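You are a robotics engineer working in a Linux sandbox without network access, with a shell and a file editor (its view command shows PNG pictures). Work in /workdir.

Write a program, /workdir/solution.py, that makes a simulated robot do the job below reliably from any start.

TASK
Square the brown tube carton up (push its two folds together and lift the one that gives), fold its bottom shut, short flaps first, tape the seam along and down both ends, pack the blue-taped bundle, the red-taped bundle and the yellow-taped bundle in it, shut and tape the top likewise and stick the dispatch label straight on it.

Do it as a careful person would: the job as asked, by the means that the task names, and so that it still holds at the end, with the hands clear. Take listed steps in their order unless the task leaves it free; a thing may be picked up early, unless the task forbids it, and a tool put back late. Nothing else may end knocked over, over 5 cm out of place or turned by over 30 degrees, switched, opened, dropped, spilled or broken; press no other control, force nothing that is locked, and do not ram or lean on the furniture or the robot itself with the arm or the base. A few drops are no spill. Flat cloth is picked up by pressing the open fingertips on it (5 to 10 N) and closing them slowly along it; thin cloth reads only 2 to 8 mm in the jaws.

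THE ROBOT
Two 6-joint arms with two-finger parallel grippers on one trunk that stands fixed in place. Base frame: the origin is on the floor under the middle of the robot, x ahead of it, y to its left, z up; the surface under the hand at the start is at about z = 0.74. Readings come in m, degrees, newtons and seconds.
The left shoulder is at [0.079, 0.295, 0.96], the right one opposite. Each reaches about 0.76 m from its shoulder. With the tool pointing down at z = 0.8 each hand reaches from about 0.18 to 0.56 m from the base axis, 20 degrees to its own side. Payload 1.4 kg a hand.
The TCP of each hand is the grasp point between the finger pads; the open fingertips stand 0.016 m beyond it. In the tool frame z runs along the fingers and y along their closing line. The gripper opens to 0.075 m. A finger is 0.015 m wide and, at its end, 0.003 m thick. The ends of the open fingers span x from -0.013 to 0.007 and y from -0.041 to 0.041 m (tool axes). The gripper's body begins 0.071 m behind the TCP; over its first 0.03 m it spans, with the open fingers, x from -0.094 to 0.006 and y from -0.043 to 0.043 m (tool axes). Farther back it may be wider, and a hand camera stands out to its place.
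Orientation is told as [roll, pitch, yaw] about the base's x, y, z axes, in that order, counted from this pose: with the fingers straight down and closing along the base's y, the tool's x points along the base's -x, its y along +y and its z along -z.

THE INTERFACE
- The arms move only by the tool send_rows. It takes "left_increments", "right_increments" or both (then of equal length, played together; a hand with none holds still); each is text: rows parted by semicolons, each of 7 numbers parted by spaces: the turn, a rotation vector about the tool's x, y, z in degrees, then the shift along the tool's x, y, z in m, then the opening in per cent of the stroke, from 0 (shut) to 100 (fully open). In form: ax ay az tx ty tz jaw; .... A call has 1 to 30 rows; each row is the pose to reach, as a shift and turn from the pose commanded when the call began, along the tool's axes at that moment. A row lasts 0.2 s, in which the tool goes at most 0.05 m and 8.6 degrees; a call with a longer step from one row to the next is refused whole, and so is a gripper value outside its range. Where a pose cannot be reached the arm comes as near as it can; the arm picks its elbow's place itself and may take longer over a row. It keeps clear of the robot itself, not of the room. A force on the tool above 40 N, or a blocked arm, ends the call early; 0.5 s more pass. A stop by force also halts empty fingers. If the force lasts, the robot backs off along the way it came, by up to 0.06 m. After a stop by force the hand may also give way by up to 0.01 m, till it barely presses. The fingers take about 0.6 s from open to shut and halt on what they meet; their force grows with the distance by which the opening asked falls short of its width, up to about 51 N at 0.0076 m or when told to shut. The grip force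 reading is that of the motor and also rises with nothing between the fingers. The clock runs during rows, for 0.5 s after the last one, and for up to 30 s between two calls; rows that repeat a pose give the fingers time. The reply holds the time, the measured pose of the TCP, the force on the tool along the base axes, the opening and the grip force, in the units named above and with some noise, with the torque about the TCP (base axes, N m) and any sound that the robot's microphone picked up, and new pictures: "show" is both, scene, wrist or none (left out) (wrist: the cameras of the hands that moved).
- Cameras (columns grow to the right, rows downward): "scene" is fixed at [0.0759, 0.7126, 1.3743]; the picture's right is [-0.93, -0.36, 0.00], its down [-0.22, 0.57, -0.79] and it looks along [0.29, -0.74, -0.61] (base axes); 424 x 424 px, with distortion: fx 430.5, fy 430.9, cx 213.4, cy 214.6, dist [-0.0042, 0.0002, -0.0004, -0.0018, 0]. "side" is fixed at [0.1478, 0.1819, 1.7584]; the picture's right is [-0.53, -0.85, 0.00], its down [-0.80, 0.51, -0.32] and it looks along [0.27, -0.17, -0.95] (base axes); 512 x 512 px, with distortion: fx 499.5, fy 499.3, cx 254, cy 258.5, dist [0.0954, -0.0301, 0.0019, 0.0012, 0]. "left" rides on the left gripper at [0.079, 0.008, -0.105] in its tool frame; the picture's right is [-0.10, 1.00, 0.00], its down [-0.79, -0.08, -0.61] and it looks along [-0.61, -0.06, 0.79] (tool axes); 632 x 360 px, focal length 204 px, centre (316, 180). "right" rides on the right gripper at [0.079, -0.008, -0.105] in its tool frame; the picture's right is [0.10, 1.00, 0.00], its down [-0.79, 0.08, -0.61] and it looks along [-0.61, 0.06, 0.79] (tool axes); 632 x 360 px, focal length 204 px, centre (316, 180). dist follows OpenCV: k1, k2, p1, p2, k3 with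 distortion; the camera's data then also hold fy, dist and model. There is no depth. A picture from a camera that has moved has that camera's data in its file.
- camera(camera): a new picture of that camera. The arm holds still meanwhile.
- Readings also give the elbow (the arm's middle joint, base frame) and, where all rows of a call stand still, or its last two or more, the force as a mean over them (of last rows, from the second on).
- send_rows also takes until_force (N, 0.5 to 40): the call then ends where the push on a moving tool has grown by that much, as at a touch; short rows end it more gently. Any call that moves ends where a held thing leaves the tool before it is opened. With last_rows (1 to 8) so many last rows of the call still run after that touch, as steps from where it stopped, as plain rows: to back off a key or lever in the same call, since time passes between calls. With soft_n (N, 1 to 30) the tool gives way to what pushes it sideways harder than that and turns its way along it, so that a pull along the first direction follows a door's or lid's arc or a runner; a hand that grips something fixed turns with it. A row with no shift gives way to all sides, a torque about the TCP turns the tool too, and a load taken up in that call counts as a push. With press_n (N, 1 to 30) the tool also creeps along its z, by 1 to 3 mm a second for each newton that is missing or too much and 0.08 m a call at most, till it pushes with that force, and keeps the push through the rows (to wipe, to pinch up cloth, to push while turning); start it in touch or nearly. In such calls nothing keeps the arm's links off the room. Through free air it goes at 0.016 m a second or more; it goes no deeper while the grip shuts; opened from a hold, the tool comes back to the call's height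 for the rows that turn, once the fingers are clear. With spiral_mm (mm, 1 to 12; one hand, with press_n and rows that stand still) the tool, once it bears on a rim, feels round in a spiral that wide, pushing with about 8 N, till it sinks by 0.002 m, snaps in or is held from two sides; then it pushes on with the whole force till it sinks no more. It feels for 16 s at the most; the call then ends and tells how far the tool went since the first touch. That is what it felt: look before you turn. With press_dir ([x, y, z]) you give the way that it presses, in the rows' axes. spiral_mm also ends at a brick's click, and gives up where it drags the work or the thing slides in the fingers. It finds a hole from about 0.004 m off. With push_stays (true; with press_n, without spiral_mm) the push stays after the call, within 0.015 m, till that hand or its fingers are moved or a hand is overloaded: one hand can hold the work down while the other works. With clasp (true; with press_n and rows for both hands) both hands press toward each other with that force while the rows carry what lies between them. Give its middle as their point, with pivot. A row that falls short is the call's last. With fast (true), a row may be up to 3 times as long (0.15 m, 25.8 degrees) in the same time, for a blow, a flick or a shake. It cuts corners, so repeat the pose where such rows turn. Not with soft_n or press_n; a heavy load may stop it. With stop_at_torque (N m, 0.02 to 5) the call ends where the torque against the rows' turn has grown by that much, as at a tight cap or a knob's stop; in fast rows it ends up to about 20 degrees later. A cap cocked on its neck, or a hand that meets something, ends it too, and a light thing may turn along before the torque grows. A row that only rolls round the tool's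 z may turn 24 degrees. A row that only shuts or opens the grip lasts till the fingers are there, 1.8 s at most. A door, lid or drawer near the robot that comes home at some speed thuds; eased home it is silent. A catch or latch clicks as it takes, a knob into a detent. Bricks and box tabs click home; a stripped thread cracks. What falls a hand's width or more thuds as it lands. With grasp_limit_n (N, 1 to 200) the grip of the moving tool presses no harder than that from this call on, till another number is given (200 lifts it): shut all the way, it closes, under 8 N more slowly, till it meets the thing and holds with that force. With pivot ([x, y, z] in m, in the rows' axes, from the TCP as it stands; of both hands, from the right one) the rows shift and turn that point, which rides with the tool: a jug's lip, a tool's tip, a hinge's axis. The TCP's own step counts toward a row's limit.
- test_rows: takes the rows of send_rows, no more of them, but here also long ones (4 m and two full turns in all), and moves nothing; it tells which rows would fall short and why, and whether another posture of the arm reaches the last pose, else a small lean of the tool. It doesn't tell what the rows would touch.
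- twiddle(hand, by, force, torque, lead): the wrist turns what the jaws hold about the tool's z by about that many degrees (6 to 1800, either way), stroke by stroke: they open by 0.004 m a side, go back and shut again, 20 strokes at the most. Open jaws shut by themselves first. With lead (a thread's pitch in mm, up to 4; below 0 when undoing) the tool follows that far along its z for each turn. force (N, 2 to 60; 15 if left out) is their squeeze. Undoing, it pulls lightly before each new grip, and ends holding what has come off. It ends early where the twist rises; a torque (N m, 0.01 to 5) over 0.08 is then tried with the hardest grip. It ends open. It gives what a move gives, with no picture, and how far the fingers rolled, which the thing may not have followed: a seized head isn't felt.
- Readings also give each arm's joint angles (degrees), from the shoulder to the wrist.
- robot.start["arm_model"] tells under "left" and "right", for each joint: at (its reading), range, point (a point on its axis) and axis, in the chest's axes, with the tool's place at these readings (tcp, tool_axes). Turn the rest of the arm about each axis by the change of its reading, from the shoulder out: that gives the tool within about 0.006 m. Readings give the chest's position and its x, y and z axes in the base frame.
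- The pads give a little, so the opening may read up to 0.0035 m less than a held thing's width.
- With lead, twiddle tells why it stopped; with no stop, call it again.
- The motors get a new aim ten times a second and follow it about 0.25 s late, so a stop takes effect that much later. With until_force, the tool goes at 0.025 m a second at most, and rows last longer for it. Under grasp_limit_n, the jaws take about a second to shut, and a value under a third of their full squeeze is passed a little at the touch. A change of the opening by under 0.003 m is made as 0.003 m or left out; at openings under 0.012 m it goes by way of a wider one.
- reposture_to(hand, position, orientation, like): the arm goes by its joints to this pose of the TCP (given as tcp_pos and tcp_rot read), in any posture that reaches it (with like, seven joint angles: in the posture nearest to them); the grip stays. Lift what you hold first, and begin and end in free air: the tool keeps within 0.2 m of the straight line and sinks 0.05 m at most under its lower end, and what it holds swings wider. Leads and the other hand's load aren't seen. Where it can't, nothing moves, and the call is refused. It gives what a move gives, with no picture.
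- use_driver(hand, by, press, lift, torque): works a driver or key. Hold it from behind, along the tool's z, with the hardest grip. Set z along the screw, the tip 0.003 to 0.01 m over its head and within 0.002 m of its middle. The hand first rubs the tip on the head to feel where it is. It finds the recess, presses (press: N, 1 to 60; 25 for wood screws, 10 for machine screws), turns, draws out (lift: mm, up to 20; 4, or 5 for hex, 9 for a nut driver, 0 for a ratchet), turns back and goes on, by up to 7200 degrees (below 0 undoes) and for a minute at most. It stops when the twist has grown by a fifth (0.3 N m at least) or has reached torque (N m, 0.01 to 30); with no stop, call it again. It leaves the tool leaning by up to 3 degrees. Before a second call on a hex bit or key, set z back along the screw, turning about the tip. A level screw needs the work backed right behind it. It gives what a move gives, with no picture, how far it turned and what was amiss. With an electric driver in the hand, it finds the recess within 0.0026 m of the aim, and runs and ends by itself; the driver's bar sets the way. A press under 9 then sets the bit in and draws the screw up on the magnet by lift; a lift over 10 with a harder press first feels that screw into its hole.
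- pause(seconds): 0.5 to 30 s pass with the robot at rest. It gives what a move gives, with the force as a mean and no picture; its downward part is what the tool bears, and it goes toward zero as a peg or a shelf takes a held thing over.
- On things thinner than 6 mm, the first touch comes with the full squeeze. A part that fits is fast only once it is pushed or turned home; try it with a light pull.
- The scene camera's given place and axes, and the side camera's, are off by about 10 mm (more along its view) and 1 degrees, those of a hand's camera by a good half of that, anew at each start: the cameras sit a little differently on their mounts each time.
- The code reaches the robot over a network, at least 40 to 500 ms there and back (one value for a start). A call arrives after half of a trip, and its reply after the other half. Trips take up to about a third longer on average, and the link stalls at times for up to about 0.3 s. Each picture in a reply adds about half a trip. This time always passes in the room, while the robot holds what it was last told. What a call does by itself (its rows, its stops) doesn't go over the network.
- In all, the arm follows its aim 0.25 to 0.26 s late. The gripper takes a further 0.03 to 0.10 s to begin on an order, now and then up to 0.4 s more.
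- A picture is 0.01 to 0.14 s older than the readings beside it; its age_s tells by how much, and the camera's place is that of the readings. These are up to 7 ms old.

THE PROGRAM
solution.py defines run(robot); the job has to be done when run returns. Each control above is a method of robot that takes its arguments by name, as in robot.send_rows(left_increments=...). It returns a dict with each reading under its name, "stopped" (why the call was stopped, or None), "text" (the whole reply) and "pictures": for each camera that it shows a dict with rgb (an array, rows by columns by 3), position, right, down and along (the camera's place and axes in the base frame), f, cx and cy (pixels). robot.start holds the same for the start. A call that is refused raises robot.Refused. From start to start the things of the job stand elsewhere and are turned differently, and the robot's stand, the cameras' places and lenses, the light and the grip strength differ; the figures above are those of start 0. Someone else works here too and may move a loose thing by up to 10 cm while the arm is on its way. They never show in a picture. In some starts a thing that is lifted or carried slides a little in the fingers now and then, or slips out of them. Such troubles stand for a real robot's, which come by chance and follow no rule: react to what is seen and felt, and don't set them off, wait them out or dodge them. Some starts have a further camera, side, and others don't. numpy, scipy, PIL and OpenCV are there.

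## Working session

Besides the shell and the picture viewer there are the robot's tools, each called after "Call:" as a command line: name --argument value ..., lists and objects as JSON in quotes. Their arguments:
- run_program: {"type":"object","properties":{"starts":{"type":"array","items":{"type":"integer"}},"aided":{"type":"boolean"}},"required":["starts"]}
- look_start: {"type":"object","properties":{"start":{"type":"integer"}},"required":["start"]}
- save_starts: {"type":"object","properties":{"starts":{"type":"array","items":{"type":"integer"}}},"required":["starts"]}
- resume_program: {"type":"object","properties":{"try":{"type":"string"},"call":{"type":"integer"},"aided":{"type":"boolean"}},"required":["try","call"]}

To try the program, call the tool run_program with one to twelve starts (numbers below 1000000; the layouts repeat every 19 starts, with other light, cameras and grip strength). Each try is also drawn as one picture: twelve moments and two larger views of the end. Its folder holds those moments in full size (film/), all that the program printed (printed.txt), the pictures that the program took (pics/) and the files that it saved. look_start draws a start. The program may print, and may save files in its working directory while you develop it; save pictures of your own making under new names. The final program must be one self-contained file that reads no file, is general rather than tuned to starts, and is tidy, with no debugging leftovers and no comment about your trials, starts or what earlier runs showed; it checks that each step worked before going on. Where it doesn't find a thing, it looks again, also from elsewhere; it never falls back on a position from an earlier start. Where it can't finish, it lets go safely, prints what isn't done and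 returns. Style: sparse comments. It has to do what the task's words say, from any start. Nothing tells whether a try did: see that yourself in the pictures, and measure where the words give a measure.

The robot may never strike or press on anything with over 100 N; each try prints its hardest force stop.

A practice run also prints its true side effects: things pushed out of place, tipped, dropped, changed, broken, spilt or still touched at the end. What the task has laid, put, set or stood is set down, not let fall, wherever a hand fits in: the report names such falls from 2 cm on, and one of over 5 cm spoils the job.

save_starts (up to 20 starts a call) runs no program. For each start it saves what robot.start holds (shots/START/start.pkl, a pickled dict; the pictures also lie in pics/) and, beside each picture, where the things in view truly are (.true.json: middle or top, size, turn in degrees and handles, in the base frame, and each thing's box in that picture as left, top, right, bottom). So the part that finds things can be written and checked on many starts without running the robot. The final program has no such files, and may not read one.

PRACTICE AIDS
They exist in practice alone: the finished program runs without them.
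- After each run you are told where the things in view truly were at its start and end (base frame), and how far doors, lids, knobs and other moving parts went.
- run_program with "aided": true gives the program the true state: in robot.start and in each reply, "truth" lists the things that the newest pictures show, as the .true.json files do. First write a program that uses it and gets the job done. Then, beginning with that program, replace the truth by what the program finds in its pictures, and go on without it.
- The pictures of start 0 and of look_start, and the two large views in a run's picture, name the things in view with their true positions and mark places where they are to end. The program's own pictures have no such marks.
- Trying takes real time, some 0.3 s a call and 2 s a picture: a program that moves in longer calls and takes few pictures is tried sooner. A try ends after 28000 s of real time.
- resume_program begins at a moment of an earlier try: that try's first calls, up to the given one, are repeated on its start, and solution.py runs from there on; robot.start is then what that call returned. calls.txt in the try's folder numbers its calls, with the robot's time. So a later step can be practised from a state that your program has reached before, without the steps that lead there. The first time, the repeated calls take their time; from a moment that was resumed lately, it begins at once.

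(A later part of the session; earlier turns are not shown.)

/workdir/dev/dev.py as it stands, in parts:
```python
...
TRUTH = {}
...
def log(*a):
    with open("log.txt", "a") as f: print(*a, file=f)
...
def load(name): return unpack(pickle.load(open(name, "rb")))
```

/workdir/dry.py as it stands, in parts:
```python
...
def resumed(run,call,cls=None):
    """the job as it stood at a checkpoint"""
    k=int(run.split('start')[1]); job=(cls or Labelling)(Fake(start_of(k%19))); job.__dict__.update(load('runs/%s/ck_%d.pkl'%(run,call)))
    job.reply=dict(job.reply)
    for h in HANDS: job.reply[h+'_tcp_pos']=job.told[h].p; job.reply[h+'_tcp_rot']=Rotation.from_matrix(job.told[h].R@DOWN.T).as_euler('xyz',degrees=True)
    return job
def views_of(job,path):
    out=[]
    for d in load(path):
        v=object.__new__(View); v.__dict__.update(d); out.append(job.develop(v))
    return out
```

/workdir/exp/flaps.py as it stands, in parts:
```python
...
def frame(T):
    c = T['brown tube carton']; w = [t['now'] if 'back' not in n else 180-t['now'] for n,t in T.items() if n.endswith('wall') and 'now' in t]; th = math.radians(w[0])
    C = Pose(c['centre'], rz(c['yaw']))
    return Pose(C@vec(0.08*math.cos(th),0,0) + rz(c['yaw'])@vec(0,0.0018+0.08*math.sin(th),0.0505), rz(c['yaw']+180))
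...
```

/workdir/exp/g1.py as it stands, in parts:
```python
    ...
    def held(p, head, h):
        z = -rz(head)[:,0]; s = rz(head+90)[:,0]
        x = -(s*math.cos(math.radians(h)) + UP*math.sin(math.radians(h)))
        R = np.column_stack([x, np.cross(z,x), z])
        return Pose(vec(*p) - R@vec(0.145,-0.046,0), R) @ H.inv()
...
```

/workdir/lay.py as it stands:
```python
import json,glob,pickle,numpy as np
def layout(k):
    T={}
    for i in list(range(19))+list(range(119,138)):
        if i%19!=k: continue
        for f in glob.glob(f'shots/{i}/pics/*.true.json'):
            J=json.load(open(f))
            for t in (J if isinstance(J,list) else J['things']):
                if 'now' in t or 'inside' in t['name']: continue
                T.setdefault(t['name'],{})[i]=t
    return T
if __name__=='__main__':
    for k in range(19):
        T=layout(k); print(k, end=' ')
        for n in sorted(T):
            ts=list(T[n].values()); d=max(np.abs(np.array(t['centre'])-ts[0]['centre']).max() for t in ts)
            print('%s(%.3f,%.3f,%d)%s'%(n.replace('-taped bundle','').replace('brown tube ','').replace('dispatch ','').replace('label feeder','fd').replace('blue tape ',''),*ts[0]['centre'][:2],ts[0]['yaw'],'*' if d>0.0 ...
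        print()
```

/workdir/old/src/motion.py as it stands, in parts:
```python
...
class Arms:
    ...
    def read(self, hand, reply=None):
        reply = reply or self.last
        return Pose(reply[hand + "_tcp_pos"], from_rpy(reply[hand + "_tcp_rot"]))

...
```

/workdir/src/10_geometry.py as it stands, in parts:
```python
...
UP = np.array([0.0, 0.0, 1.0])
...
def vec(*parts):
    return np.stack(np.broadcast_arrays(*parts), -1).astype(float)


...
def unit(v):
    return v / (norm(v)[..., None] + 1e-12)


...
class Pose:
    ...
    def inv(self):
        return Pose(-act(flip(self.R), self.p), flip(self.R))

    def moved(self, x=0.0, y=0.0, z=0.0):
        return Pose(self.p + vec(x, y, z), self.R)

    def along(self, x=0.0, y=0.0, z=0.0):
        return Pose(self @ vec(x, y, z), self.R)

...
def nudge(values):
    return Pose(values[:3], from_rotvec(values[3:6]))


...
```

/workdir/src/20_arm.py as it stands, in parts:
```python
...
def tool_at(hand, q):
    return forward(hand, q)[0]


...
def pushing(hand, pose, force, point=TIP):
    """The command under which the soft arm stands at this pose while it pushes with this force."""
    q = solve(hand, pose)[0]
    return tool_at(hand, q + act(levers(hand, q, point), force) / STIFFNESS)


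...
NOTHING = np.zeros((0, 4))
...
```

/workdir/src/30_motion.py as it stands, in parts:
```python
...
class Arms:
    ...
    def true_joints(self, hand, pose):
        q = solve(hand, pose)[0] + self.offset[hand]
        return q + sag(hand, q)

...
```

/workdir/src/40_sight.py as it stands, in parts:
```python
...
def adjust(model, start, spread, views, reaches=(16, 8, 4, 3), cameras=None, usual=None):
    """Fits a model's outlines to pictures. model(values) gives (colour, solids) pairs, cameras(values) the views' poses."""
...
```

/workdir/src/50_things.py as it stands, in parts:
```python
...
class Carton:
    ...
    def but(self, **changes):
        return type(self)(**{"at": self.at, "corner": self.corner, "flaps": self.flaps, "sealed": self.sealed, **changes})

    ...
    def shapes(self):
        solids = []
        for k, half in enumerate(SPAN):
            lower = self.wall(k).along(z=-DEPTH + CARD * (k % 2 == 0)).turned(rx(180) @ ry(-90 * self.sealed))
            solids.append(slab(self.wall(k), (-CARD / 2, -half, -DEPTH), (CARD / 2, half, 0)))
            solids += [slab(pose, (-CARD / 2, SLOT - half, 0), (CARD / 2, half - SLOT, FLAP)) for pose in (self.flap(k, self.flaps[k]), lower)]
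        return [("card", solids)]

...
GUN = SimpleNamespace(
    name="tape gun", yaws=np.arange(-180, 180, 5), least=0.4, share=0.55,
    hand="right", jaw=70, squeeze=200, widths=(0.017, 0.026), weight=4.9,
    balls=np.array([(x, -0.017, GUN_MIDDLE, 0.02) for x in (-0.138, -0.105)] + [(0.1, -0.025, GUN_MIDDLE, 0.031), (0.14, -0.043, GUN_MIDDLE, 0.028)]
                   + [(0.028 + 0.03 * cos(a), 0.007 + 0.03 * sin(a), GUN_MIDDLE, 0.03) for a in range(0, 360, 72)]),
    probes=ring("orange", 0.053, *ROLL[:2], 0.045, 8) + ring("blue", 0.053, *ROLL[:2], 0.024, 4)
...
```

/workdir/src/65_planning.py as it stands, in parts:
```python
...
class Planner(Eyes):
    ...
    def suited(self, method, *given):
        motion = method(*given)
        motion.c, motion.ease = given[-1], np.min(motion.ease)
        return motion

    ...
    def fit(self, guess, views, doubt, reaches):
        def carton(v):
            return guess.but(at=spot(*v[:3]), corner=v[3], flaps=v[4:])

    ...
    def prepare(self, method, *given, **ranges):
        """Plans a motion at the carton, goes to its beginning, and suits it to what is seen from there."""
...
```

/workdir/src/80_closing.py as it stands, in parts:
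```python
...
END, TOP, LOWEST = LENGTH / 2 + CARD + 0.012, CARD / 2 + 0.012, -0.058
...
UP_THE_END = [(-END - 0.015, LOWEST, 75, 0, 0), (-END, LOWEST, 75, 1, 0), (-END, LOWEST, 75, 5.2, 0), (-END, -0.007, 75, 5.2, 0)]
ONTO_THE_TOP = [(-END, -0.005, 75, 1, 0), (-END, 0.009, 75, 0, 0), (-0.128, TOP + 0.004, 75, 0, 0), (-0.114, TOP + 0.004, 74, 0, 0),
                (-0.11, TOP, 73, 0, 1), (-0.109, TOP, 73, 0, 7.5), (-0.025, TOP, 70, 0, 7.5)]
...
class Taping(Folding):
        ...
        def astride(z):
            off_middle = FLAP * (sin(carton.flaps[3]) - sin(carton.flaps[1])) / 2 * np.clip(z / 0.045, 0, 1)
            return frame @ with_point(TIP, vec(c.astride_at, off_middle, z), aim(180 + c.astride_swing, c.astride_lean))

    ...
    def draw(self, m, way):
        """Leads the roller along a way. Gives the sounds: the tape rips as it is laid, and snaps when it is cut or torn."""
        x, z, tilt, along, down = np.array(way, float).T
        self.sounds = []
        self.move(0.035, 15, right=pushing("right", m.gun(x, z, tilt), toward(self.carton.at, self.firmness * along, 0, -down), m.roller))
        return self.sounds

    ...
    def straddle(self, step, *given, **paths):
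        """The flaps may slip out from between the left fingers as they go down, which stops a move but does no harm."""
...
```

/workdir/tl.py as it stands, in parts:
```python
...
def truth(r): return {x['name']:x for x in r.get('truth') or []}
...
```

```bash
cd /workdir && cat src/50_things.py; sed -n '95,221p' src/40_sight.py
```

```text
# ---------------------------------------------------------------- the things

CARD = 0.0036
LENGTH, WIDTH, DEPTH = 0.24, 0.16, 0.101
HALF = ((LENGTH + CARD) / 2, (WIDTH + CARD) / 2)
SPAN = (WIDTH / 2, LENGTH / 2) * 2
FLAP, SLOT = 0.08, 0.004

# The carton's x points to the robot's left or toward the robot, so the flaps are the left, near, right and far one.
SIDES = ("left", "near", "right", "far")
OPEN, CREASED, TRAPPED, FOLDED, SHUT = (0, 0, 0, 0), (50, 0, 50, 0), (85, 0, 85, 35), (85, 42, 85, 42), (90, 90, 90, 90)
FLAP_STAGES = (OPEN, (0, 0, 50, 0), CREASED, TRAPPED, FOLDED, SHUT)


class Carton:
    """Stands at a spot, its lower end open or sealed. The frame is in the middle of the upper mouth, x along the seam.

    Sides count round from +x, so 0 and 2 are the short ones."""

    def __init__(self, at, corner=90.0, flaps=OPEN, sealed=False):
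        self.at, self.corner, self.flaps, self.sealed = at, corner, tuple(flaps), sealed
        self.height = DEPTH + 0.001 + (CARD if sealed else FLAP)
        self.frame = self.mouth()

    def mouth(self):
        return self.at.along(z=self.height)

    def but(self, **changes):
        return type(self)(**{"at": self.at, "corner": self.corner, "flaps": self.flaps, "sealed": self.sealed, **changes})

    def reversed(self):
        return self.but(at=self.at.turned(rz(180)), flaps=self.flaps[2:] + self.flaps[:2])

    def wall(self, k):
        """The middle of a wall's upper edge: x outward, y along the edge."""
        slant = vec(cos(self.corner), sin(self.corner), 0)
        middle, facing = (vec(LENGTH / 2, 0, 0), self.corner - 90) if k % 2 == 0 else (WIDTH / 2 * slant, 90)
        return self.frame @ (Pose(R=rz(180 * (k // 2))) @ Pose(middle, rz(facing)).along(CARD / 2))

    def flap(self, k, angle):
        """A flap's axes: x out of its outer face, z from its hinge to its edge."""
        return self.wall(k).along(z=-CARD * (k % 2 == 0)).turned(ry(-np.asarray(angle)))

    def shapes(self):
        solids = []
        for k, half in enumerate(SPAN):
            lower = self.wall(k).along(z=-DEPTH + CARD * (k % 2 == 0)).turned(rx(180) @ ry(-90 * self.sealed))
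            solids.append(slab(self.wall(k), (-CARD / 2, -half, -DEPTH), (CARD / 2, half, 0)))
            solids += [slab(pose, (-CARD / 2, SLOT - half, 0), (CARD / 2, half - SLOT, FLAP)) for pose in (self.flap(k, self.flaps[k]), lower)]
        return [("card", solids)]

    def walls(self):
        return [Box(self.wall(k), (-CARD / 2, -half, -self.height), (CARD / 2, half, 0)) for k, half in enumerate(SPAN)]

    def leaf(self, k, angle=None):
        flap = self.flap(k, self.flaps[k] if angle is None else angle)
        return Box(flap, (-CARD / 2, SLOT - SPAN[k], 0), (CARD / 2, SPAN[k] - SLOT, FLAP))

    def boxes(self):
        return self.walls() + [self.leaf(k) for k in range(4)]

    def bulk(self, above=0.0):
        return Box(self.frame, (-HALF[0] - CARD / 2, -HALF[1] - CARD / 2, -self.height), (HALF[0] + CARD / 2, HALF[1] + CARD / 2, above))


class Lying(Carton):
    """On a long wall, with the spot under the middle of it: x toward the fold that rises, y away from the mouth."""

    def mouth(self):
        return self.at @ Pose(vec(WIDTH / 2 * cos(self.corner), -DEPTH / 2, CARD + WIDTH / 2 * sin(self.corner)), rx(90))


def row(colour, z, xs, ys, weight=1.0):
    return [(colour, x, y, z, weight) for x in np.atleast_1d(xs) for y in np.atleast_1d(ys)]


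def ring(colour, z, x, y, radius, count):
    return [(colour, x + radius * cos(a), y + radius * sin(a), z, 1.0) for a in np.arange(count) * 360 / count]


FLAT = SimpleNamespace(
    name="carton", yaws=np.arange(-165, -14, 3), least=0.45,
    probes=row("card", 0.008, np.linspace(-0.105, 0.265, 7), (-0.112, 0, 0.112)) + row("card", 0.008, (-0.105, 0.265), (-0.055, 0.055))
    + row("card", 0.008, np.linspace(-0.1, 0.26, 6), (-0.15, 0.15), -1) + row("card", 0.008, (-0.14, 0.3), (-0.1, -0.03, 0.03, 0.1), -1),
    shapes=lambda at: Lying(at, 2).shapes(),
    boxes=lambda at: [Box(at, (-0.124, -0.131, 0), (0.284, 0.131, 0.013))])

BAND, BUNDLE_HALF = 0.062, vec(0.11, 0.019, 0.0175)


def bundle(colour):
    return SimpleNamespace(
        name=colour + " bundle", colour=colour, yaws=np.arange(-90, 90, 5), least=0.45, share=0.25,
        hand="left", jaw=80, squeeze=40, widths=(0.029, 0.047), weight=4.0,
        balls=np.array([(x, 0, BUNDLE_HALF[2], 0.02) for x in np.linspace(-0.095, 0.095, 7)]),
        probes=row(colour, 0.025, (-BAND - 0.005, -BAND + 0.005, BAND - 0.005, BAND + 0.005), (-0.006, 0.006))
        + row(colour, 0.025, (-0.1, -0.02, 0.02, 0.1), 0, -1),
        shapes=lambda at: [(colour, [drum(at @ Pose((x, 0, 0.017), ry(90)), 0.019, -0.012, 0.012, 12) for x in (-BAND, BAND)])],
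        boxes=lambda at: [Box(at.along(z=BUNDLE_HALF[2]), -BUNDLE_HALF, BUNDLE_HALF)])


BUNDLES = [bundle(colour) for colour in ("blue", "red", "yellow")]

# The tape gun lies on its side, its nose toward +x.
ROLL, ROLLER, GUN_MIDDLE = vec(0.034, 0.01, 0), vec(0.142, -0.05, 0), 0.029
GUN = SimpleNamespace(
    name="tape gun", yaws=np.arange(-180, 180, 5), least=0.4, share=0.55,
    hand="right", jaw=70, squeeze=200, widths=(0.017, 0.026), weight=4.9,
    balls=np.array([(x, -0.017, GUN_MIDDLE, 0.02) for x in (-0.138, -0.105)] + [(0.1, -0.025, GUN_MIDDLE, 0.031), (0.14, -0.043, GUN_MIDDLE, 0.028)]
                   + [(0.028 + 0.03 * cos(a), 0.007 + 0.03 * sin(a), GUN_MIDDLE, 0.03) for a in range(0, 360, 72)]),
    probes=ring("orange", 0.053, *ROLL[:2], 0.045, 8) + ring("blue", 0.053, *ROLL[:2], 0.024, 4)
    + row("blue", 0.035, np.linspace(-0.14, -0.05, 6), -0.017) + row("blue", 0.035, (-0.12, -0.07), (-0.055, 0.02), -1),
    shapes=lambda at: [("orange", [drum(at.along(*ROLL), 0.053, 0.004, 0.052)]),
                       ("blue", [drum(at.along(*ROLL), 0.036, 0.051, 0.052)]),
                       ("blue", [slab(at, (-0.1535, -0.027, 0.014), (-0.028, -0.007, 0.044))])],
    boxes=lambda at: [Box(at, (-0.155, -0.03, 0), (-0.03, -0.004, 0.048)), Box(at, (-0.035, -0.055, 0), (0.09, 0.064, 0.058)),
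                      Box(at, (0.09, -0.063, 0), (0.157, -0.01, 0.056))])

# The label lies on its feeder and overhangs it toward -x.
LABEL_HALF, LABEL_HEIGHT = (0.057, 0.038), 0.0752
LABEL = SimpleNamespace(
    name="label", yaws=np.arange(-60, 91, 5), least=0.35, share=0.55,
    probes=row("white", LABEL_HEIGHT, (-0.048, -0.015, 0.015, 0.048), (-0.03, 0.03))
    + row("white", LABEL_HEIGHT, (-0.04, 0, 0.04), (-0.05, 0.05), -1) + row("white", LABEL_HEIGHT, (-0.07, 0.07), (-0.02, 0.02), -1),
    shapes=lambda at: [("white", [slab(at, (-LABEL_HALF[0], -LABEL_HALF[1], LABEL_HEIGHT), (*LABEL_HALF, LABEL_HEIGHT + 0.0001))])],
    boxes=lambda at: [Box(at, (-0.036, -0.06, 0), (0.086, 0.06, 0.076)), Box(at, (-0.057, -0.038, 0.072), (0, 0.038, 0.078))])

# The leaflet leans back toward +x from the middle of its foot.
LEANING = 27.0
LEAFLET = SimpleNamespace(
    name="leaflet", yaws=np.arange(-30, 76, 3), least=0.3,
    probes=[probe for z in (0.02, 0.12, 0.24) for x in [z * sin(LEANING) / cos(LEANING)] for probe in
            row("white", z, x, np.linspace(-0.195, 0.195, 7)) + row("white", z, x, (-0.235, 0.235), -1)]
    + row("white", 0.02, -0.035, np.linspace(-0.195, 0.195, 7), -1),
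    shapes=lambda at: [("white", [slab(at.turned(ry(LEANING)), (0, -0.21, 0), (0.0001, 0.21, 0.297))])],
    boxes=lambda at: [Box(at.turned(ry(LEANING)), (0, -0.21, -0.05), (0.25, 0.21, 0.297))])
        return mask

    def tint(self, colour):
        """For each pixel, how surely it has that colour."""
        if colour not in self.tints:
            r, g, b = np.moveaxis(cv2.GaussianBlur(self.rgb, (0, 0), 0.7), -1, 0)
            self.tints[colour] = np.float32(np.clip(TINTS.get(colour, colour)(r, g, b, r + g + b + 30), 0, 1))
        return self.tints[colour]


def evidence(views, colour, points):
    """For an array of points, from -1 to 1: how surely the cameras see that colour there."""
    total = weights = 0
    for view in views:
        rays = points - view.pose.p
        weight = view.sees(points) * np.abs(rays[..., 2]) / norm(rays) ** 3
        total = total + weight * (2 * pick(view.tint(colour), view.project(points)) - 1)
        weights = weights + weight
    return total / (weights + 0.05)


CELL = 0.005
PLAN = vec(*np.meshgrid(np.arange(0, 1.0, CELL), np.arange(-0.85, 0.85, CELL), indexing="ij"), 0)


def find(views, probes, yaws, allowed=True):
    """The place on the table, and its score, where some probes (colour, x, y, z, weight) fit best."""
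    pad, (rows, columns) = 80, PLAN.shape[:2]
    maps = {key: np.pad(np.float32(evidence(views, key[0], PLAN + UP * (TABLE + key[1]))), pad)
            for key in {(colour, z) for colour, _, _, z, _ in probes}}
    best = (-np.inf, None)
    for yaw in yaws:
        total = np.where(allowed, np.zeros((rows, columns), np.float32), -np.inf)
        for colour, x, y, z, weight in probes:
            i, j = np.round(rz(yaw)[:2, :2] @ (x, y) / CELL).astype(int) + pad
            total += weight * maps[colour, z][i:i + rows, j:j + columns]
        total = cv2.blur(np.maximum(total, -1000), (3, 3))
        if total.max() > best[0]:
            best = total.max(), (*PLAN[np.unravel_index(total.argmax(), total.shape)][:2], yaw)
    return np.array(best[1]), best[0] / sum(abs(probe[4]) for probe in probes)


def outline(view, solids, step=4.0):
    """Points on the outline of some convex solids: two corners, the share between them, and the outward normal."""
    first, found = 0, []
    for solid in solids:
        spots, ahead = view.project(solid), np.flatnonzero(view.depth(solid) > 0.012)
        if len(ahead) > 2:
            hull = ahead[cv2.convexHull(np.float32(spots[ahead]), returnPoints=False).ravel()]
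            for i, j in zip(hull, np.roll(hull, -1)):
                along = spots[j] - spots[i]
                length = math.hypot(*along)
                count = min(int(length / step + 0.6), 100)
                found += [(first + i, first + j, (k + 0.5) / count, along[1] / length, -along[0] / length) for k in range(count)]
        first += len(solid)
    found = np.array(found).reshape(-1, 5)
    if not len(found):
        return found
    points = between(np.vstack(solids), found)
    covered = pick(view.paint(solids), (view.project(points) + 2.5 * found[:, 3:])[None])[0] > 0
    return found[view.sees(points) & ~covered]


def between(corners, samples):
    a, b = corners[samples[:, 0].astype(int)], corners[samples[:, 1].astype(int)]
    return a + samples[:, 2:3] * (b - a)


def seek(view, colour, spots, normals, reach):
    """How far along each normal the colour ends, and how clearly."""
    t = np.arange(-reach - 3, reach + 3.01, 0.5)
    profile = pick(view.tint(colour), spots[:, None] + t[:, None] * normals[:, None], np.nan)
    side = 6 if reach > 5 else 4
    step = np.nan_to_num(cv2.filter2D(profile, -1, np.float32([[1] * side + [0] + [-1] * side]) / side)[:, 6:-6])
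    best = (step * (1 - 0.3 * (t[6:-6] / reach) ** 2)).argmax(1)
    shift, clear = t[6:-6][best], step[np.arange(len(best)), best]
    t = np.arange(-2.5, 2.51, 0.5)
    colours = pick(view.rgb, spots[:, None] + (shift[:, None] + t)[..., None] * normals[:, None])
    inner, outer = colours[:, :2].mean(1), colours[:, -2:].mean(1)
    share = np.einsum("ntc,nc->nt", colours - outer[:, None], inner - outer) / (((inner - outer) ** 2).sum(1)[:, None] + 1)
    return shift + 0.5 * (np.clip(share, 0, 1).sum(1) - len(t) / 2), clear


def adjust(model, start, spread, views, reaches=(16, 8, 4, 3), cameras=None, usual=None):
    """Fits a model's outlines to pictures. model(values) gives (colour, solids) pairs, cameras(values) the views' poses."""
    spread = np.array(spread, float)
    start, x = (np.array(start, float), np.zeros(len(start))) if usual is None else (usual, (start - usual) / spread)
    poses_at = lambda x: cameras(start + x * spread) if cameras else [view.pose for view in views]
    for reach in reaches:
        marks, tried = [], np.zeros(len(views))
        shapes = model(start + x * spread)
        for k, (view, pose) in enumerate(zip(views, poses_at(x))):
            view.pose = pose
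            for n, (colour, solids) in enumerate(shapes):
                samples = outline(view, solids)
                if len(samples):
                    spots = view.project(between(np.vstack(solids), samples))
                    shift, clear = seek(view, colour, spots, samples[:, 3:], reach)
                    marks.append((k, n, samples[clear > 0.4], ((spots * samples[:, 3:]).sum(1) + shift)[clear > 0.4]))
                    tried[k] += len(samples)

        def misses(x):
            corners, poses = [np.vstack(solids) for _, solids in model(start + x * spread)], poses_at(x)
            return np.concatenate([np.zeros(0)] + [(views[k].project(between(corners[n], samples), poses[k]) * samples[:, 3:]).sum(1)
                                                   - edge for k, n, samples, edge in marks])

        miss = misses(x)
        slope = np.column_stack([(misses(x + d) - miss) / 0.001 for d in 0.001 * np.eye(len(x))])
        change = np.zeros(len(x))
        for scale in np.geomspace(reach, max(reach / 6, 1.0), 8):
            weight = 1 / (1 + ((miss + slope @ change) / scale) ** 2) ** 2 / (3 * scale) ** 2
            normal = slope.T @ (slope * weight[:, None]) + np.eye(len(x))
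            change = -np.linalg.solve(normal, slope.T @ (weight * miss) + x)
        x = x + change
    owners = np.array([k for k, _, samples, _ in marks for _ in samples], int)
    matched = np.bincount(owners[np.abs(misses(x)) < 2.5], minlength=len(views))
    return SimpleNamespace(values=start + x * spread, doubt=np.sqrt(np.diag(np.linalg.inv(normal))) * spread,
                           matched=matched.sum(), share=matched.sum() / max(tried.sum(), 1), shares=(matched + 3) / (tried + 4))


def overlap(views, colour, solids):
    """How much more of a model's silhouette lies on its colour than off it."""
    total = 0.0
    for view in views:
        shown = view.front > norm(np.vstack(solids).mean(0) - view.pose.p)
        total += ((2 * view.tint(colour)[1::4, 1::4][:len(shown), :shown.shape[1]] - 1) * shown * view.paint(solids, 4)).sum()
    return total
```

```bash
cd /workdir && python3 -c "
import cv2,numpy as np
a=[cv2.imread('runs/123_start%s.jpg'%n)[:,632:1264] for n in ('2/o_0325','2/o_0329')]
import glob,re
def first(s,n): 
    f=sorted(glob.glob('runs/123_start%d/o_*.jpg'%s)); f=[x for x in f if int(x[-8:-4])>n]; return cv2.imread(f[0])[:,632:1264]
b=[first(9,295),first(0,563)]
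cv2.imwrite('v/m.png',np.vstack([np.hstack(a),np.hstack(b)]))"; cat dry.py | head -70; cat go.py
```

```text
"""offline: plans only, truth layouts"""
from lib import *
from lay import layout
GUNS={0:(0.343,-0.448,5),3:(0.742,-0.134,53),10:(0.343,-0.498,5),11:(0.736,-0.109,50),12:(0.343,-0.598,5),14:(0.343,-0.478,5),15:(0.493,-0.498,5),16:(0.493,-0.498,5),17:(0.393,-0.498,5)}
def world(k,cls):
    job=cls(Fake(start_of(k))); T={n:list(v.values())[0] for n,v in layout(k).items()}
    g=T.get('blue tape gun'); g=(*g['centre'][:2],g['yaw']) if g else GUNS[k]; job.note(GUN,g); F=spot(g[0],g[1],g[2]-5)
    for b in BUNDLES: t=T[b.name.replace(' ','-taped ')]; job.note(b,(*t['centre'][:2],t['yaw']+90))
    t=T['dispatch label']; job.note(LABEL,(*t['centre'][:2],t['yaw']+90))
    t=T.get('leaflet'); L=spot(*t['centre'][:2],t['yaw']+90) if t and t['centre'][0]>0.3 else F.along(0.32,0.5); L=L.along(-0.096); job.note(LEAFLET,(*L.p[:2],L.yaw))
    job.table=Box(F,(-0.21,-0.23,-1),(0.42,0.82,1)); job.boxes['walls']=[Box(F,(0.4,-2,-1),(1,2,1)),Box(F,(-2,-2,-1),(2,-0.21,1))]
    cells=PLAN+UP*TABLE; m=np.uint8((job.table.distance(cells)<0.005)|(Box(F,(-0.6,0.82,-1),(0.42,1.4,1)).distance(cells)<0.005)&(PLAN[...,0]>0.19))
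    job.footing=CELL*(cv2.distanceTransform(m,cv2.DIST_L2,3)-cv2.distanceTransform(1-m,cv2.DIST_L2,3))
    t=T['brown tube carton']; job.place(Lying(spot(*t['centre'][:2],t['yaw']),2)); return job
def cs(c): return ' '.join('%s=%.3g'%(k,v) for k,v in vars(c).items() if k!='ease')
def sp(P): return '(%.2f %.2f %.0f)'%(*P.p[:2],P.yaw)
def parked(job,out):
    for b in sorted(BUNDLES,key=lambda b:-norm(job.at[b.name].p-job.carton.at.p)):
        m=job.best(job.taking,job.at[b.name],b); goal=job.parking_place(b,m.grip)
        if goal: job.note(b,(*goal.p[:2],goal.yaw)); out.append('%s %.0f l%.0f>%s'%(b.name[0],m.ease,m.c.lean,sp(goal)))
        else: out.append('%s stays %s'%(b.name[0],[int(np.min(x)) for x in job.parking(job.at[b.name],b,m.grip)]))
PARAMS=0
def why(job,method,*given,c=None,below=15):
    """names the low scores of a plan"""
    c=c or job.best(method,*given).c; found=[]; n=[0]; cls=type(job)
    def add(name,s):
        s=np.ravel(s)
        if s.min()<below: found.append('%d:%s@%d=%.0f'%(n[0],name,s.argmin(),s.min()))
    def ball(s,b,first=0):
        d=b.distance(s.centres[...,first:-3,:])-s.radii[first:-3]; return first+d.reshape(-1,d.shape[-1]).min(0).argmin()
    def ease(*st,beside=None,touch=(),avoid=(),without=()):
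        n[0]+=1
        for o in (*st[1:],beside):
            if o: add('apart',st[0].apart(o))
        for s in st:
            h=s.hand[0].upper(); q=s.q-job.offset[s.hand]; lim=np.minimum(q-LOW,HIGH-q)
            add(h+'q%d'%(1+lim.reshape(-1,6).min(0).argmin()),5+3*lim.min(-1)); add(h+'reach',4+1500*s.reach)
            for name,g in job.boxes.items():
                if name not in ('carton',*without):
                    for i,b in enumerate(g): add('%s.%d-%s%d'%(h,ball(s,b),name.split()[0],i),s.gap(b))
            for i,b in enumerate(avoid): add('%s.%d-avoid%d'%(h,ball(s,b),i),s.gap(b))
            for i,b in enumerate((TABLE_TOP,*touch)): add('%s.%d-%s'%(h,ball(s,b,FINGERS),'touch%d'%(i-1) if i else 'table'),s.gap(b,FINGERS))
        return cls.ease(job,*st,beside=beside,touch=touch,avoid=avoid,without=without)
    def room(box,without=()):
        n[0]+=1; keep=job.boxes
        for name,g in keep.items():
            if name not in ('carton',*without): job.boxes={name:g}; add('room-'+name.split()[0],cls.room(job,box))
        job.boxes=keep; return cls.room(job,box,without)
    def support(box): add('support',15+cls.support(job,box)); return cls.support(job,box)
    job.ease,job.room,job.support=ease,room,support
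    try: m=method(*given,c)
    finally: del job.ease,job.room,job.support
    return '%s %.0f %s%s'%(method.__name__,np.min(m.ease),'[%s] '%cs(c) if PARAMS else '',' '.join(sorted(found,key=lambda f:float(f.split('=')[1]))[:4]))
def resumed(run,call,cls=None):
    """the job as it stood at a checkpoint"""
    k=int(run.split('start')[1]); job=(cls or Labelling)(Fake(start_of(k%19))); job.__dict__.update(load('runs/%s/ck_%d.pkl'%(run,call)))
    job.reply=dict(job.reply)
    for h in HANDS: job.reply[h+'_tcp_pos']=job.told[h].p; job.reply[h+'_tcp_rot']=Rotation.from_matrix(job.told[h].R@DOWN.T).as_euler('xyz',degrees=True)
    return job
def views_of(job,path):
    out=[]
    for d in load(path):
        v=object.__new__(View); v.__dict__.update(d); out.append(job.develop(v))
    return out
"""go.py 'stage;stage' [TRY CALL]: builds a dev solution.py"""
import os,sys,glob,base64,zlib,re,py_compile
sys.argv[1]=sys.argv[1].replace('ALL','survey;clear_table;square_up;stand_up;close;turn_over;job.stand_up(job.packing);pack;close;stick;finish')
for k in range(12,0,-1): sys.argv[1]=sys.argv[1].replace('FROM%d'%k,';'.join('survey;clear_table;square_up;stand_up;close;turn_over;job.stand_up(job.packing);pack;close;stick;finish'.split(';')[k:]))
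src=''.join(open(f).read() for f in sorted(glob.glob('src/*.py'))); job=re.findall(r'^class (\w+)',src,re.M)[-1]
state,first='',0
if len(sys.argv)>2: first=int(sys.argv[3]); state=base64.b64encode(zlib.compress(open(glob.glob('runs/%s/**/ck_%d.pkl'%(sys.argv[2],first),recursive=True)[0],'rb').read())).decode()
open('solution.py','w').write(src+open('dev/dev.py').read()+open('dev/runner.py').read()+(open(os.environ['EXP']).read() if 'EXP' in os.environ else '')+'VERBOSE=%s\nCHUNK=%s\nSHOW=%r\n'%(os.environ.get('V',1),os.environ.get('CHUNK',0),os.environ.get('SHOW',''))+'JOB=%s\nSTAGES=%r\nFIRST=%d\nSTATE=%r\n'%(job,sys.argv[1].split(';'),first,state))
py_compile.compile('solution.py',doraise=True)
```

View /workdir/v/m.png

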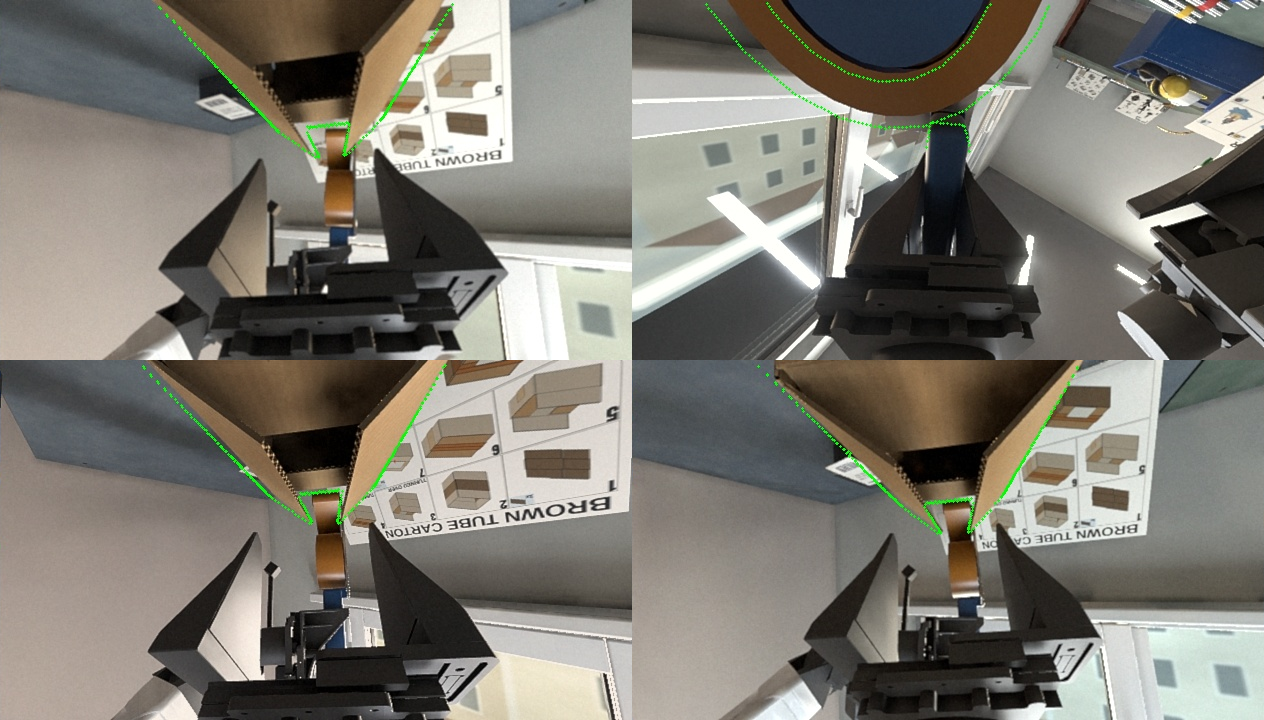

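```bash
cd /workdir && cat > t4.py <<'E'
from dry import *
import re,glob
for run,call in (('123_start0',563),('123_start10',821),('123_start10',1178),('123_start11',548),('123_start13',335),('123_start13',623),('123_start13',773),('123_start17',446),('123_start17',733),('123_start2',317),('123_start9',295)):
    job=resumed(run,call); n=min(int(f.split('_')[-1][:-4]) for f in glob.glob('runs/%s/v_[0-9]*.pkl'%run) if int(f.split('_')[-1][:-4])>call)
    job.held['right']=NOTHING
    views=views_of(job,'runs/%s/v_%d.pkl'%(run,n)); V={v.camera:v for v in views}
    L=open('runs/%s/log.txt'%run).read().split('\n'); l=[l for l in L if re.match(r' *\d+ +true \[',l) and int(l.split()[0])>call][0]
    t=[float(x.split()[1]) for x in re.findall(r'\[(.*?)\]',l.replace('[','[ '))[:3:2]]
    full=job.fit(job.carton,views,1,(20,10,5,3)); own=job.fit(full.carton,[V['left']],1,(8,5,3))
    tool=tool_at('right',job.true_joints('right',V['left'].readings['right'])); meant=job.grips[GUN.name]
    f=adjust(lambda v: GUN.shapes(tool@nudge(v)@meant.inv()),np.zeros(6),(0.006,0.002,0.005,1.5,4,1),[V['right']],(24,12,6,3))
    gun=tool@nudge(f.values*(1,0,1,0,1,0))@meant.inv()
    g=adjust(lambda v: GUN.shapes(gun.moved(*v)),np.zeros(3),(0.008,)*3,[V['left']],(14,7,4,3))
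    A=vec(-END,0,0); lat=lambda p: 1000*(full.carton.frame.inv()@p)[1]
    print(run[9:],call,'true-est %.0f'%(t[0]-t[1]),'| shares',full.shares.round(2),'own %.2f lat %.1f'%(own.share,lat(own.carton.frame@A)),'| slip',(f.values*(1000,1000,1000,1,1,1))[::2].round(1),'%.2f'%f.share,'| gun %.1f %.2f n%d'%(1000*g.values@full.carton.frame.R[:,1],g.share,g.matched),'=> %.1f'%(1000*g.values@full.carton.frame.R[:,1]-lat(own.carton.frame@A)))
E
./py t4.py 2>&1 | cut -c1-200
```

```text
0 563 true-est -3 | shares [0.75 0.48 0.84 0.87] own 0.69 lat 0.9 | slip [ 0.4 -0.5  0.2] 0.57 | gun -2.4 0.28 n19 => -3.3
10 821 true-est 4 | shares [0.75 0.78 0.93 0.98] own 0.65 lat -3.5 | slip [ 1.6  2.6 -2.1] 0.46 | gun 5.8 0.53 n40 => 9.3
10 1178 true-est 10 | shares [0.75 0.51 0.93 0.93] own 0.55 lat 0.9 | slip [-0.6  0.8  0.7] 0.58 | gun 6.8 0.55 n42 => 5.9
11 548 true-est -4 | shares [0.75 0.76 0.78 0.97] own 0.76 lat -0.7 | slip [ 0.6 -0.7  0.3] 0.72 | gun -2.2 0.49 n33 => -1.6
13 335 true-est 0 | shares [0.75 0.82 0.96 0.98] own 0.81 lat -0.6 | slip [0.8 0.3 0.3] 0.63 | gun -0.4 0.48 n38 => 0.2
13 623 true-est -8 | shares [0.75 0.54 0.98 0.94] own 0.62 lat -0.1 | slip [ 0.2 -2.  -0.8] 0.71 | gun -0.0 0.48 n37 => 0.1
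13 773 true-est -10 | shares [0.75 0.57 0.99 0.94] own 0.59 lat 0.1 | slip [ 0.5  0.6 -2.9] 0.71 | gun -0.0 0.51 n40 => -0.1
17 446 true-est -5 | shares [0.75 0.43 0.99 0.95] own 0.45 lat 2.4 | slip [0.6 0.7 0.7] 0.57 | gun -8.5 0.34 n24 => -10.9
17 733 true-est -3 | shares [0.75 0.33 0.97 0.97] own 0.33 lat 0.6 | slip [ 0.1  0.8 -0. ] 0.64 | gun -6.8 0.31 n22 => -7.3
2 317 true-est -14 | shares [0.75 0.45 0.92 0.46] own 0.44 lat -1.1 | slip [ 1.4  2.5 -3.2] 0.63 | gun -6.5 0.36 n28 => -5.4
9 295 true-est 4 | shares [0.75 0.5  0.84 0.98] own 0.54 lat 0.6 | slip [ 1.9 -1.7  1.8] 0.59 | gun -4.6 0.28 n20 => -5.3
```

```bash
cd /workdir && cat exp/look.py; cat dev/dev.py | head -70; cat > exp/lat.py <<'E'
def lateral(self):
    lean = -2.03
    m = self.prepare(self.taping, lean=lean)
    m = self.suited(self.taping, self.carton, m.c)
    for z, down, jaw in ((0.062, 0, 100), (0.045, 6, 100), (0.035, 9, 75), (0.025, 11, 58), (0.015, 11, 45), (0.005, 11, 35)):
        self.straddle(self.move, 0.05, jaw={"left": jaw}, left=pushing("left", m.astride(z), -down * UP))
    self.straddle(self.bear_down, "left", m.astride(0.003))
    log(str({n: t.get("now") for n, t in TRUTH.items() if "now" in t}))
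    for dy in (-0.004, 0, 0.003, 0.006, 0.009, 0.012, 0.015, 0.02):
        s = self.suited(self.taping, self.carton.but(at=self.carton.at.along(y=dy)), m.c)
        if "rip" in self.draw(s, UP_THE_END[:3]): break
        self.draw(s, UP_THE_END[1::-1])
    self.draw(s, UP_THE_END[3:])
    self.draw(s, ONTO_THE_TOP[:-1])
    for k, x in enumerate(np.arange(-0.1, -0.01, 0.01)):
        s = self.suited(self.taping, self.carton.but(at=self.carton.at.along(y=dy - 0.003 * k)), m.c)
        self.draw(s, [(x, TOP, 72, 0, 7.5)])
E
EXP=exp/lat.py python3 go.py 'lateral(job)' 123_start2 317
```

```text
def ends(self):
    carton = self.carton
    for k, hand in ((0, "left"), (2, "right")):
        wall = carton.wall(k); facing = wall.yaw + 180
        if self.peer(hand, wall @ vec(0, 0, -0.02), (facing - 65, facing, facing + 65, 12), (10, 40, 62, 8), (0.15, 0.22, 0.45), self.wary(0.03)): self.shoot(hand)
    self.shoot(*self.fixed)
Labelling.taped = lambda self: True


# ======================= development aids
import pickle, time, sys, zlib, base64
np.set_printoptions(precision=3, suppress=True, linewidth=200)
TRUTH = {}
STD = ("time_s", "left_", "right_", "chest ", "left joints allow", "right joints allow", "stops so far", "taken")
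class Spy:
    def __init__(self, robot, n=0):
        self.r = robot; self.start = robot.start; self.Refused = robot.Refused; self.n = n; self.t = 0; self.eat(robot.start)
    def eat(self, r):
        t = r.get("truth") or []
        if isinstance(t, dict): t = t.get("things", t)
        for x in t: TRUTH[x["name"]] = dict(x, n=self.n)
        self.t = r.get("time_s", self.t)
    def __getattr__(self, name):
        f = getattr(self.r, name)
        def g(**kw):
            self.n += 1
            try: r = f(**kw)
            except self.Refused as e: log("   <%d %s> REFUSED %s" % (self.n, name, e)); raise
            self.eat(r)
            extra = [l for l in r["text"].split("\n") if l and not l.startswith(STD)]
            if extra: log("   <%d %s> %s" % (self.n, name, " | ".join(extra)[:130]))
            return r
        return g
def log(*a):
    with open("log.txt", "a") as f: print(*a, file=f)
def show(P):
    return "(%.4f %.4f %.4f|%.1f)" % (*P.p, P.yaw)
def state_of(job):
    return {k: v for k, v in job.__dict__.items() if k not in ("robot", "reply", "first_views", "views")}
def plain(views):
    return [{k: v for k, v in view.__dict__.items() if k not in ("rgb", "tints", "front")} for view in views]
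def pack(o):
    if isinstance(o, (Pose, Box)) or type(o).__name__ in ("Carton", "Lying"): return ("@", type(o).__name__, pack(o.__dict__))
    if isinstance(o, dict): return {k: pack(v) for k, v in o.items()}
    if isinstance(o, list): return [pack(v) for v in o]
    return o
def unpack(o):
    if isinstance(o, tuple) and len(o) == 3 and isinstance(o[0], str) and o[0] == "@":
        x = object.__new__(globals()[o[1]]); x.__dict__.update(unpack(o[2])); return x
    if isinstance(o, dict): return {k: unpack(v) for k, v in o.items()}
    if isinstance(o, list): return [unpack(v) for v in o]
    return o
def save(name, o): pickle.dump(pack(o), open(name, "wb"))
def load(name): return unpack(pickle.load(open(name, "rb")))
```

Call:
resume_program --try "123_start2" --call 317 --aided true

```text
start 2: the program ran to its end; ended at 659 s after 43 calls; force stops 0; side effects: tube carton back bottom is still touched; tube carton front bottom is still touched; tc gun is still touched; picture: runs/127_start2/film.png
truly, at the start (base frame, m): brown tube carton middle [0.389, -0.238, 0.742], turned -90.0 degrees; blue-taped bundle middle [0.552, -0.115, 0.758], turned 7.0 degrees; brown tube carton inside top [0.344, -0.237, 0.823], turned -90.0 degrees; red-taped bundle middle [0.377, 0.029, 0.758], turned -84.0 degrees; yellow-taped bundle middle [0.332, 0.158, 0.758], turned -116.0 degrees; dispatch label middle [0.56, -0.427, 0.815], turned -106.0 degrees; brown tube carton back bottom flap middle [0.297, -0.397, 0.751], turned to 0.0 degrees (shut 90.0, open 0.0); brown tube carton back wall middle [0.388, -0.397, 0.751], turned to 178.0 degrees (shut 90.0, open 0.0); brown tube carton front bottom flap middle [0.298, -0.237, 0.742], turned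 to 0.0 degrees (shut 90.0, open 0.0); brown tube carton left bottom flap middle [0.302, -0.197, 0.748], turned to 0.0 degrees (shut 90.0, open 0.0); brown tube carton left wall middle [0.389, -0.197, 0.748], turned to 2.0 degrees (shut 90.0, open 0.0); brown tube carton back top flap middle [0.479, -0.398, 0.751], turned to 0.0 degrees (shut 90.0, open 0.0); brown tube carton front top flap middle [0.48, -0.238, 0.742], turned to 0.0 degrees (shut 90.0, open 0.0); brown tube carton left top flap middle [0.477, -0.198, 0.748], turned to 0.0 degrees (shut 90.0, open 0.0); blue tape gun middle [0.393, -0.598, 0.769], turned 5.0 degrees; label feeder middle [0.585, -0.434, 0.777], turned -106.0 degrees
truly, at the end (base frame, m): brown tube carton middle [0.402, -0.163, 0.871], turned -27.0 degrees; blue-taped bundle middle [0.396, 0.495, 0.758], turned 69.0 degrees; brown tube carton inside top [0.439, -0.09, 0.916], turned -27.0 degrees; red-taped bundle middle [0.415, 0.576, 0.758], turned -111.0 degrees; dispatch label middle [0.56, -0.427, 0.815], turned -106.0 degrees; brown tube carton left bottom flap middle [0.367, -0.054, 0.918], turned to 90.0 degrees (shut 90.0, open 0.0); brown tube carton back bottom flap middle [0.458, -0.053, 0.922], turned to 90.3 degrees (shut 90.0, open 0.0); brown tube carton front bottom flap middle [0.421, -0.127, 0.922], turned to 90.3 degrees (shut 90.0, open 0.0); blue tape gun middle [0.481, -0.089, 1.086], turned -14.0 degrees; brown tube carton left wall middle [0.331, -0.035, 0.871], turned to 89.6 degrees (shut 90.0, open 0.0); brown tube carton back wall middle [0.476, -0.017, 0.871], turned to 90.3 degrees (shut 90.0, open 0.0); brown tube carton right bottom flap middle [0.512, -0.126, 0.918], turned to 90.0 degrees (shut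 90.0, open 0.0); brown tube carton left top flap middle [0.33, -0.035, 0.784], turned to -0.9 degrees (shut 90.0, open 0.0); brown tube carton back top flap middle [0.476, -0.017, 0.78], turned to 0.3 degrees (shut 90.0, open 0.0); brown tube carton front top flap middle [0.403, -0.162, 0.78], turned to 0.9 degrees (shut 90.0, open 0.0); brown tube carton right wall middle [0.548, -0.144, 0.871], turned to 89.6 degrees (shut 90.0, open 0.0)
truly, parts that move: brown tube carton back bottom flap turns from 90 (shut) to 0 (open) degrees: 0 at the start, -9.6 to 90.3 on the way, 90.3 at the end; brown tube carton back wall turns from 90 (shut) to 0 (open) degrees: 178 at the start, 57.7 to 178 on the way, 90.3 at the end; brown tube carton front bottom flap turns from 90 (shut) to 0 (open) degrees: 0 at the start, -1.5 to 90.3 on the way, 90.3 at the end; brown tube carton left bottom flap turns from 90 (shut) to 0 (open) degrees: 0 at the start, 0 to 105.5 on the way, 90 at the end; brown tube carton left wall turns from 90 (shut) to 0 (open) degrees: 2 at the start, 2 to 122.3 on the way, 89.6 at the end; brown tube carton back top flap turns from 90 (shut) to 0 (open) degrees: 0 at the start, -2.7 to 3.3 on the way, 0.3 at the end; brown tube carton front top flap turns from 90 (shut) to 0 (open) degrees: 0 at the start, -0.6 to 6.8 on the way, 0.9 at the end; brown tube carton left top flap turns from 90 (shut) to 0 (open) degrees: 0 at the start, -1 to 2.8 on the way, -0.9 at the end
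```

```bash
cd /workdir; ./rg 127_start2 330 400 150 "L\["
```

```text
 334 true [-137 -17 -55] h76 n[0 0] | est [-124 -4 -59] h77 | f[4.5 -1.5 -1.8] car(403 -163 871 -27)
 335 true [-158 -19 -52] h74 n[0 0] | est [-153 -4 -55] h74 | f[0.4 -0.1 -0.1] 
 336 true [-137 -13 -55] h76 n[-1 0] | est [-124 0 -58] h77 | f[4.6 -1.5 -1.4] 
 337 true [-156 -16 -52] h75 n[0 0] | est [-151 0 -55] h75 | f[0.3 -0.3 0.] 
 338 true [-137 -11 -54] h76 n[-1 0] | est [-124 2 -58] h77 | f[4.6 -0.8 -1.1] 
 339 true [-156 -11 -53] h75 n[0 0] | est [-151 4 -56] h75 | f[0.4 -0.3 0.1] 
 340 true [-138 -8 -55] h76 n[-1 0] | est [-124 5 -58] h77 | f[4.6 -1.1 -1.2] 
 341 true [-155 -9 -53] h75 n[0 0] | est [-150 7 -56] h75 | f[0.1 -0.3 -0.5] 
 342 true [-137 -5 -56] h76 n[-1 0] | est [-124 8 -59] h77 | f[4.6 -0.9 -1.3] 
 343 true [-157 -6 -53] h75 n[0 0] | est [-151 9 -55] h75 | f[0.3 -0.4 0.1] 
 344 true [-137 -1 -55] h76 n[-1 0] | est [-124 12 -58] h77 | f[4.6 -1.3 -1.2] 
 345 true [-160 -3 -52] h74 n[0 0] | est [-151 11 -55] h75 | f[0.2 -0. -0.1] 
 346 true [-136 1 -55] h76 n[-1 0] | est [-124 14 -59] h77 | f[4.4 -0.9 -1.8] 
 347 true [-158 0 -52] h75 n[0 0] | est [-151 16 -56] h75 | f[0.2 -0.4 -0.3] 
 348 true [-137 7 -55] h76 n[-1 0] | est [-124 20 -59] h77 | f[4.8 -1.3 -0.8] 
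 349 true [-158 5 -52] h75 n[0 0] | est [-151 21 -55] h75 | f[0.2 -0.6 -0.3] 
 <350 heard: rip
 350 true [-138 8 -9] h76 n[-1 0] | est [-124 21 -12] h77 | f[4.6 -0.3 -0.9] 
 <351 heard: rip
 351 true [-113 6 14] h74 n[0 1] | est [-103 21 8] h74 | f[0.2 -0.6 -7.7] 
 352 true [-106 7 14] h72 n[0 0] | est [-95 22 9] h73 | f[0.2 0.2 -7.5] 
 353 true [-102 4 13] h72 n[0 0] | est [-90 19 8] h73 | f[0.3 -0.5 -8.1] 
 <354 heard: rip
 354 true [-93 0 13] h72 n[0 0] | est [-83 15 9] h72 | f[0.4 0. -7.9] 
 355 true [-86 -3 13] h71 n[0 0] | est [-73 11 8] h72 | f[0.5 0.3 -7.7] 
 356 true [-74 -6 13] h71 n[1 1] | est [-62 9 8] h72 | f[0.6 -0.2 -7.5] 
 357 true [-62 -8 14] h72 n[1 1] | est [-52 7 9] h72 | f[0.5 -0.5 -7.8] 
 358 true [-54 -11 13] h71 n[0 1] | est [-42 4 8] h72 | f[0.4 -0.5 -8.] 
 359 true [-45 -15 13] h71 n[1 1] | est [-32 1 8] h72 | f[0.4 -0.4 -8.1] 
 360 true [-35 -18 13] h71 n[1 1] | est [-23 -2 9] h72 | f[0.5 -0.5 -8.] 
 360 END t=659 cpu=1
```

```bash
cd /workdir && cat > t5.py <<'E'
from dry import *
T=load('runs/127_start2/truth.pkl'); print(T['blue tape gun']); print(T['brown tube carton'])
job=resumed('127_start2',360); est=job.tool('right')@job.grips[GUN.name].inv()
g=T['blue tape gun']; v=np.subtract(g['centre'],g['handles'][0]); print(v, unit(v)@est.R, job.offset)
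E
./py t5.py; ls runs/127_start2 runs/127_start2/film; grep -n "^{" runs/127_start2/log.txt | cut -c1-700
```

```text
{'name': 'blue tape gun', 'centre': [0.481, -0.089, 1.086], 'size': [0.307, 0.125, 0.058], 'yaw': -14.0, 'tilt': 94, 'foot_top_z': [0.919, 1.253], 'handles': [[0.437, -0.074, 1.169]], 'n': 360}
{'name': 'brown tube carton', 'centre': [0.402, -0.163, 0.871], 'size': [0.24, 0.101, 0.004], 'yaw': -27.0, 'tilt': 90, 'foot_top_z': [0.821, 0.922], 'n': 360}
[ 0.044 -0.015 -0.083] [ 0.948  0.29  -0.131] {'left': array([ 1.375,  0.076,  0.639, -0.149,  0.338,  0.797]), 'right': array([-0.113, -0.478,  0.006, -3.192,  2.219, -1.848])}
runs/127_start2:
calls.txt
ck_317.pkl
ck_360.pkl
film
film.png
log.txt
o_0325.jpg
pics
printed.txt
solution.py
truth.pkl
v_325.pkl

runs/127_start2/film:
00_0s.png
01_35s.png
02_76s.png
03_103s.png
04_134s.png
05_173s.png
06_227s.png
07_287s.png
08_354s.png
09_446s.png
10_555s.png
11_659s.png
13:{'brown tube carton right wall': 89.8, 'brown tube carton right bottom flap': 90.0, 'brown tube carton front bottom flap': 90.3, 'brown tube carton right top flap': 1.1, 'brown tube carton front top flap': 0.6, 'brown tube carton back bottom flap': 90.3, 'brown tube carton left bottom flap': 90.0, 'brown tube carton back wall': 90.4, 'brown tube carton left wall': 89.6, 'brown tube carton left top flap': -1.0, 'brown tube carton back top flap': 0.5}
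```

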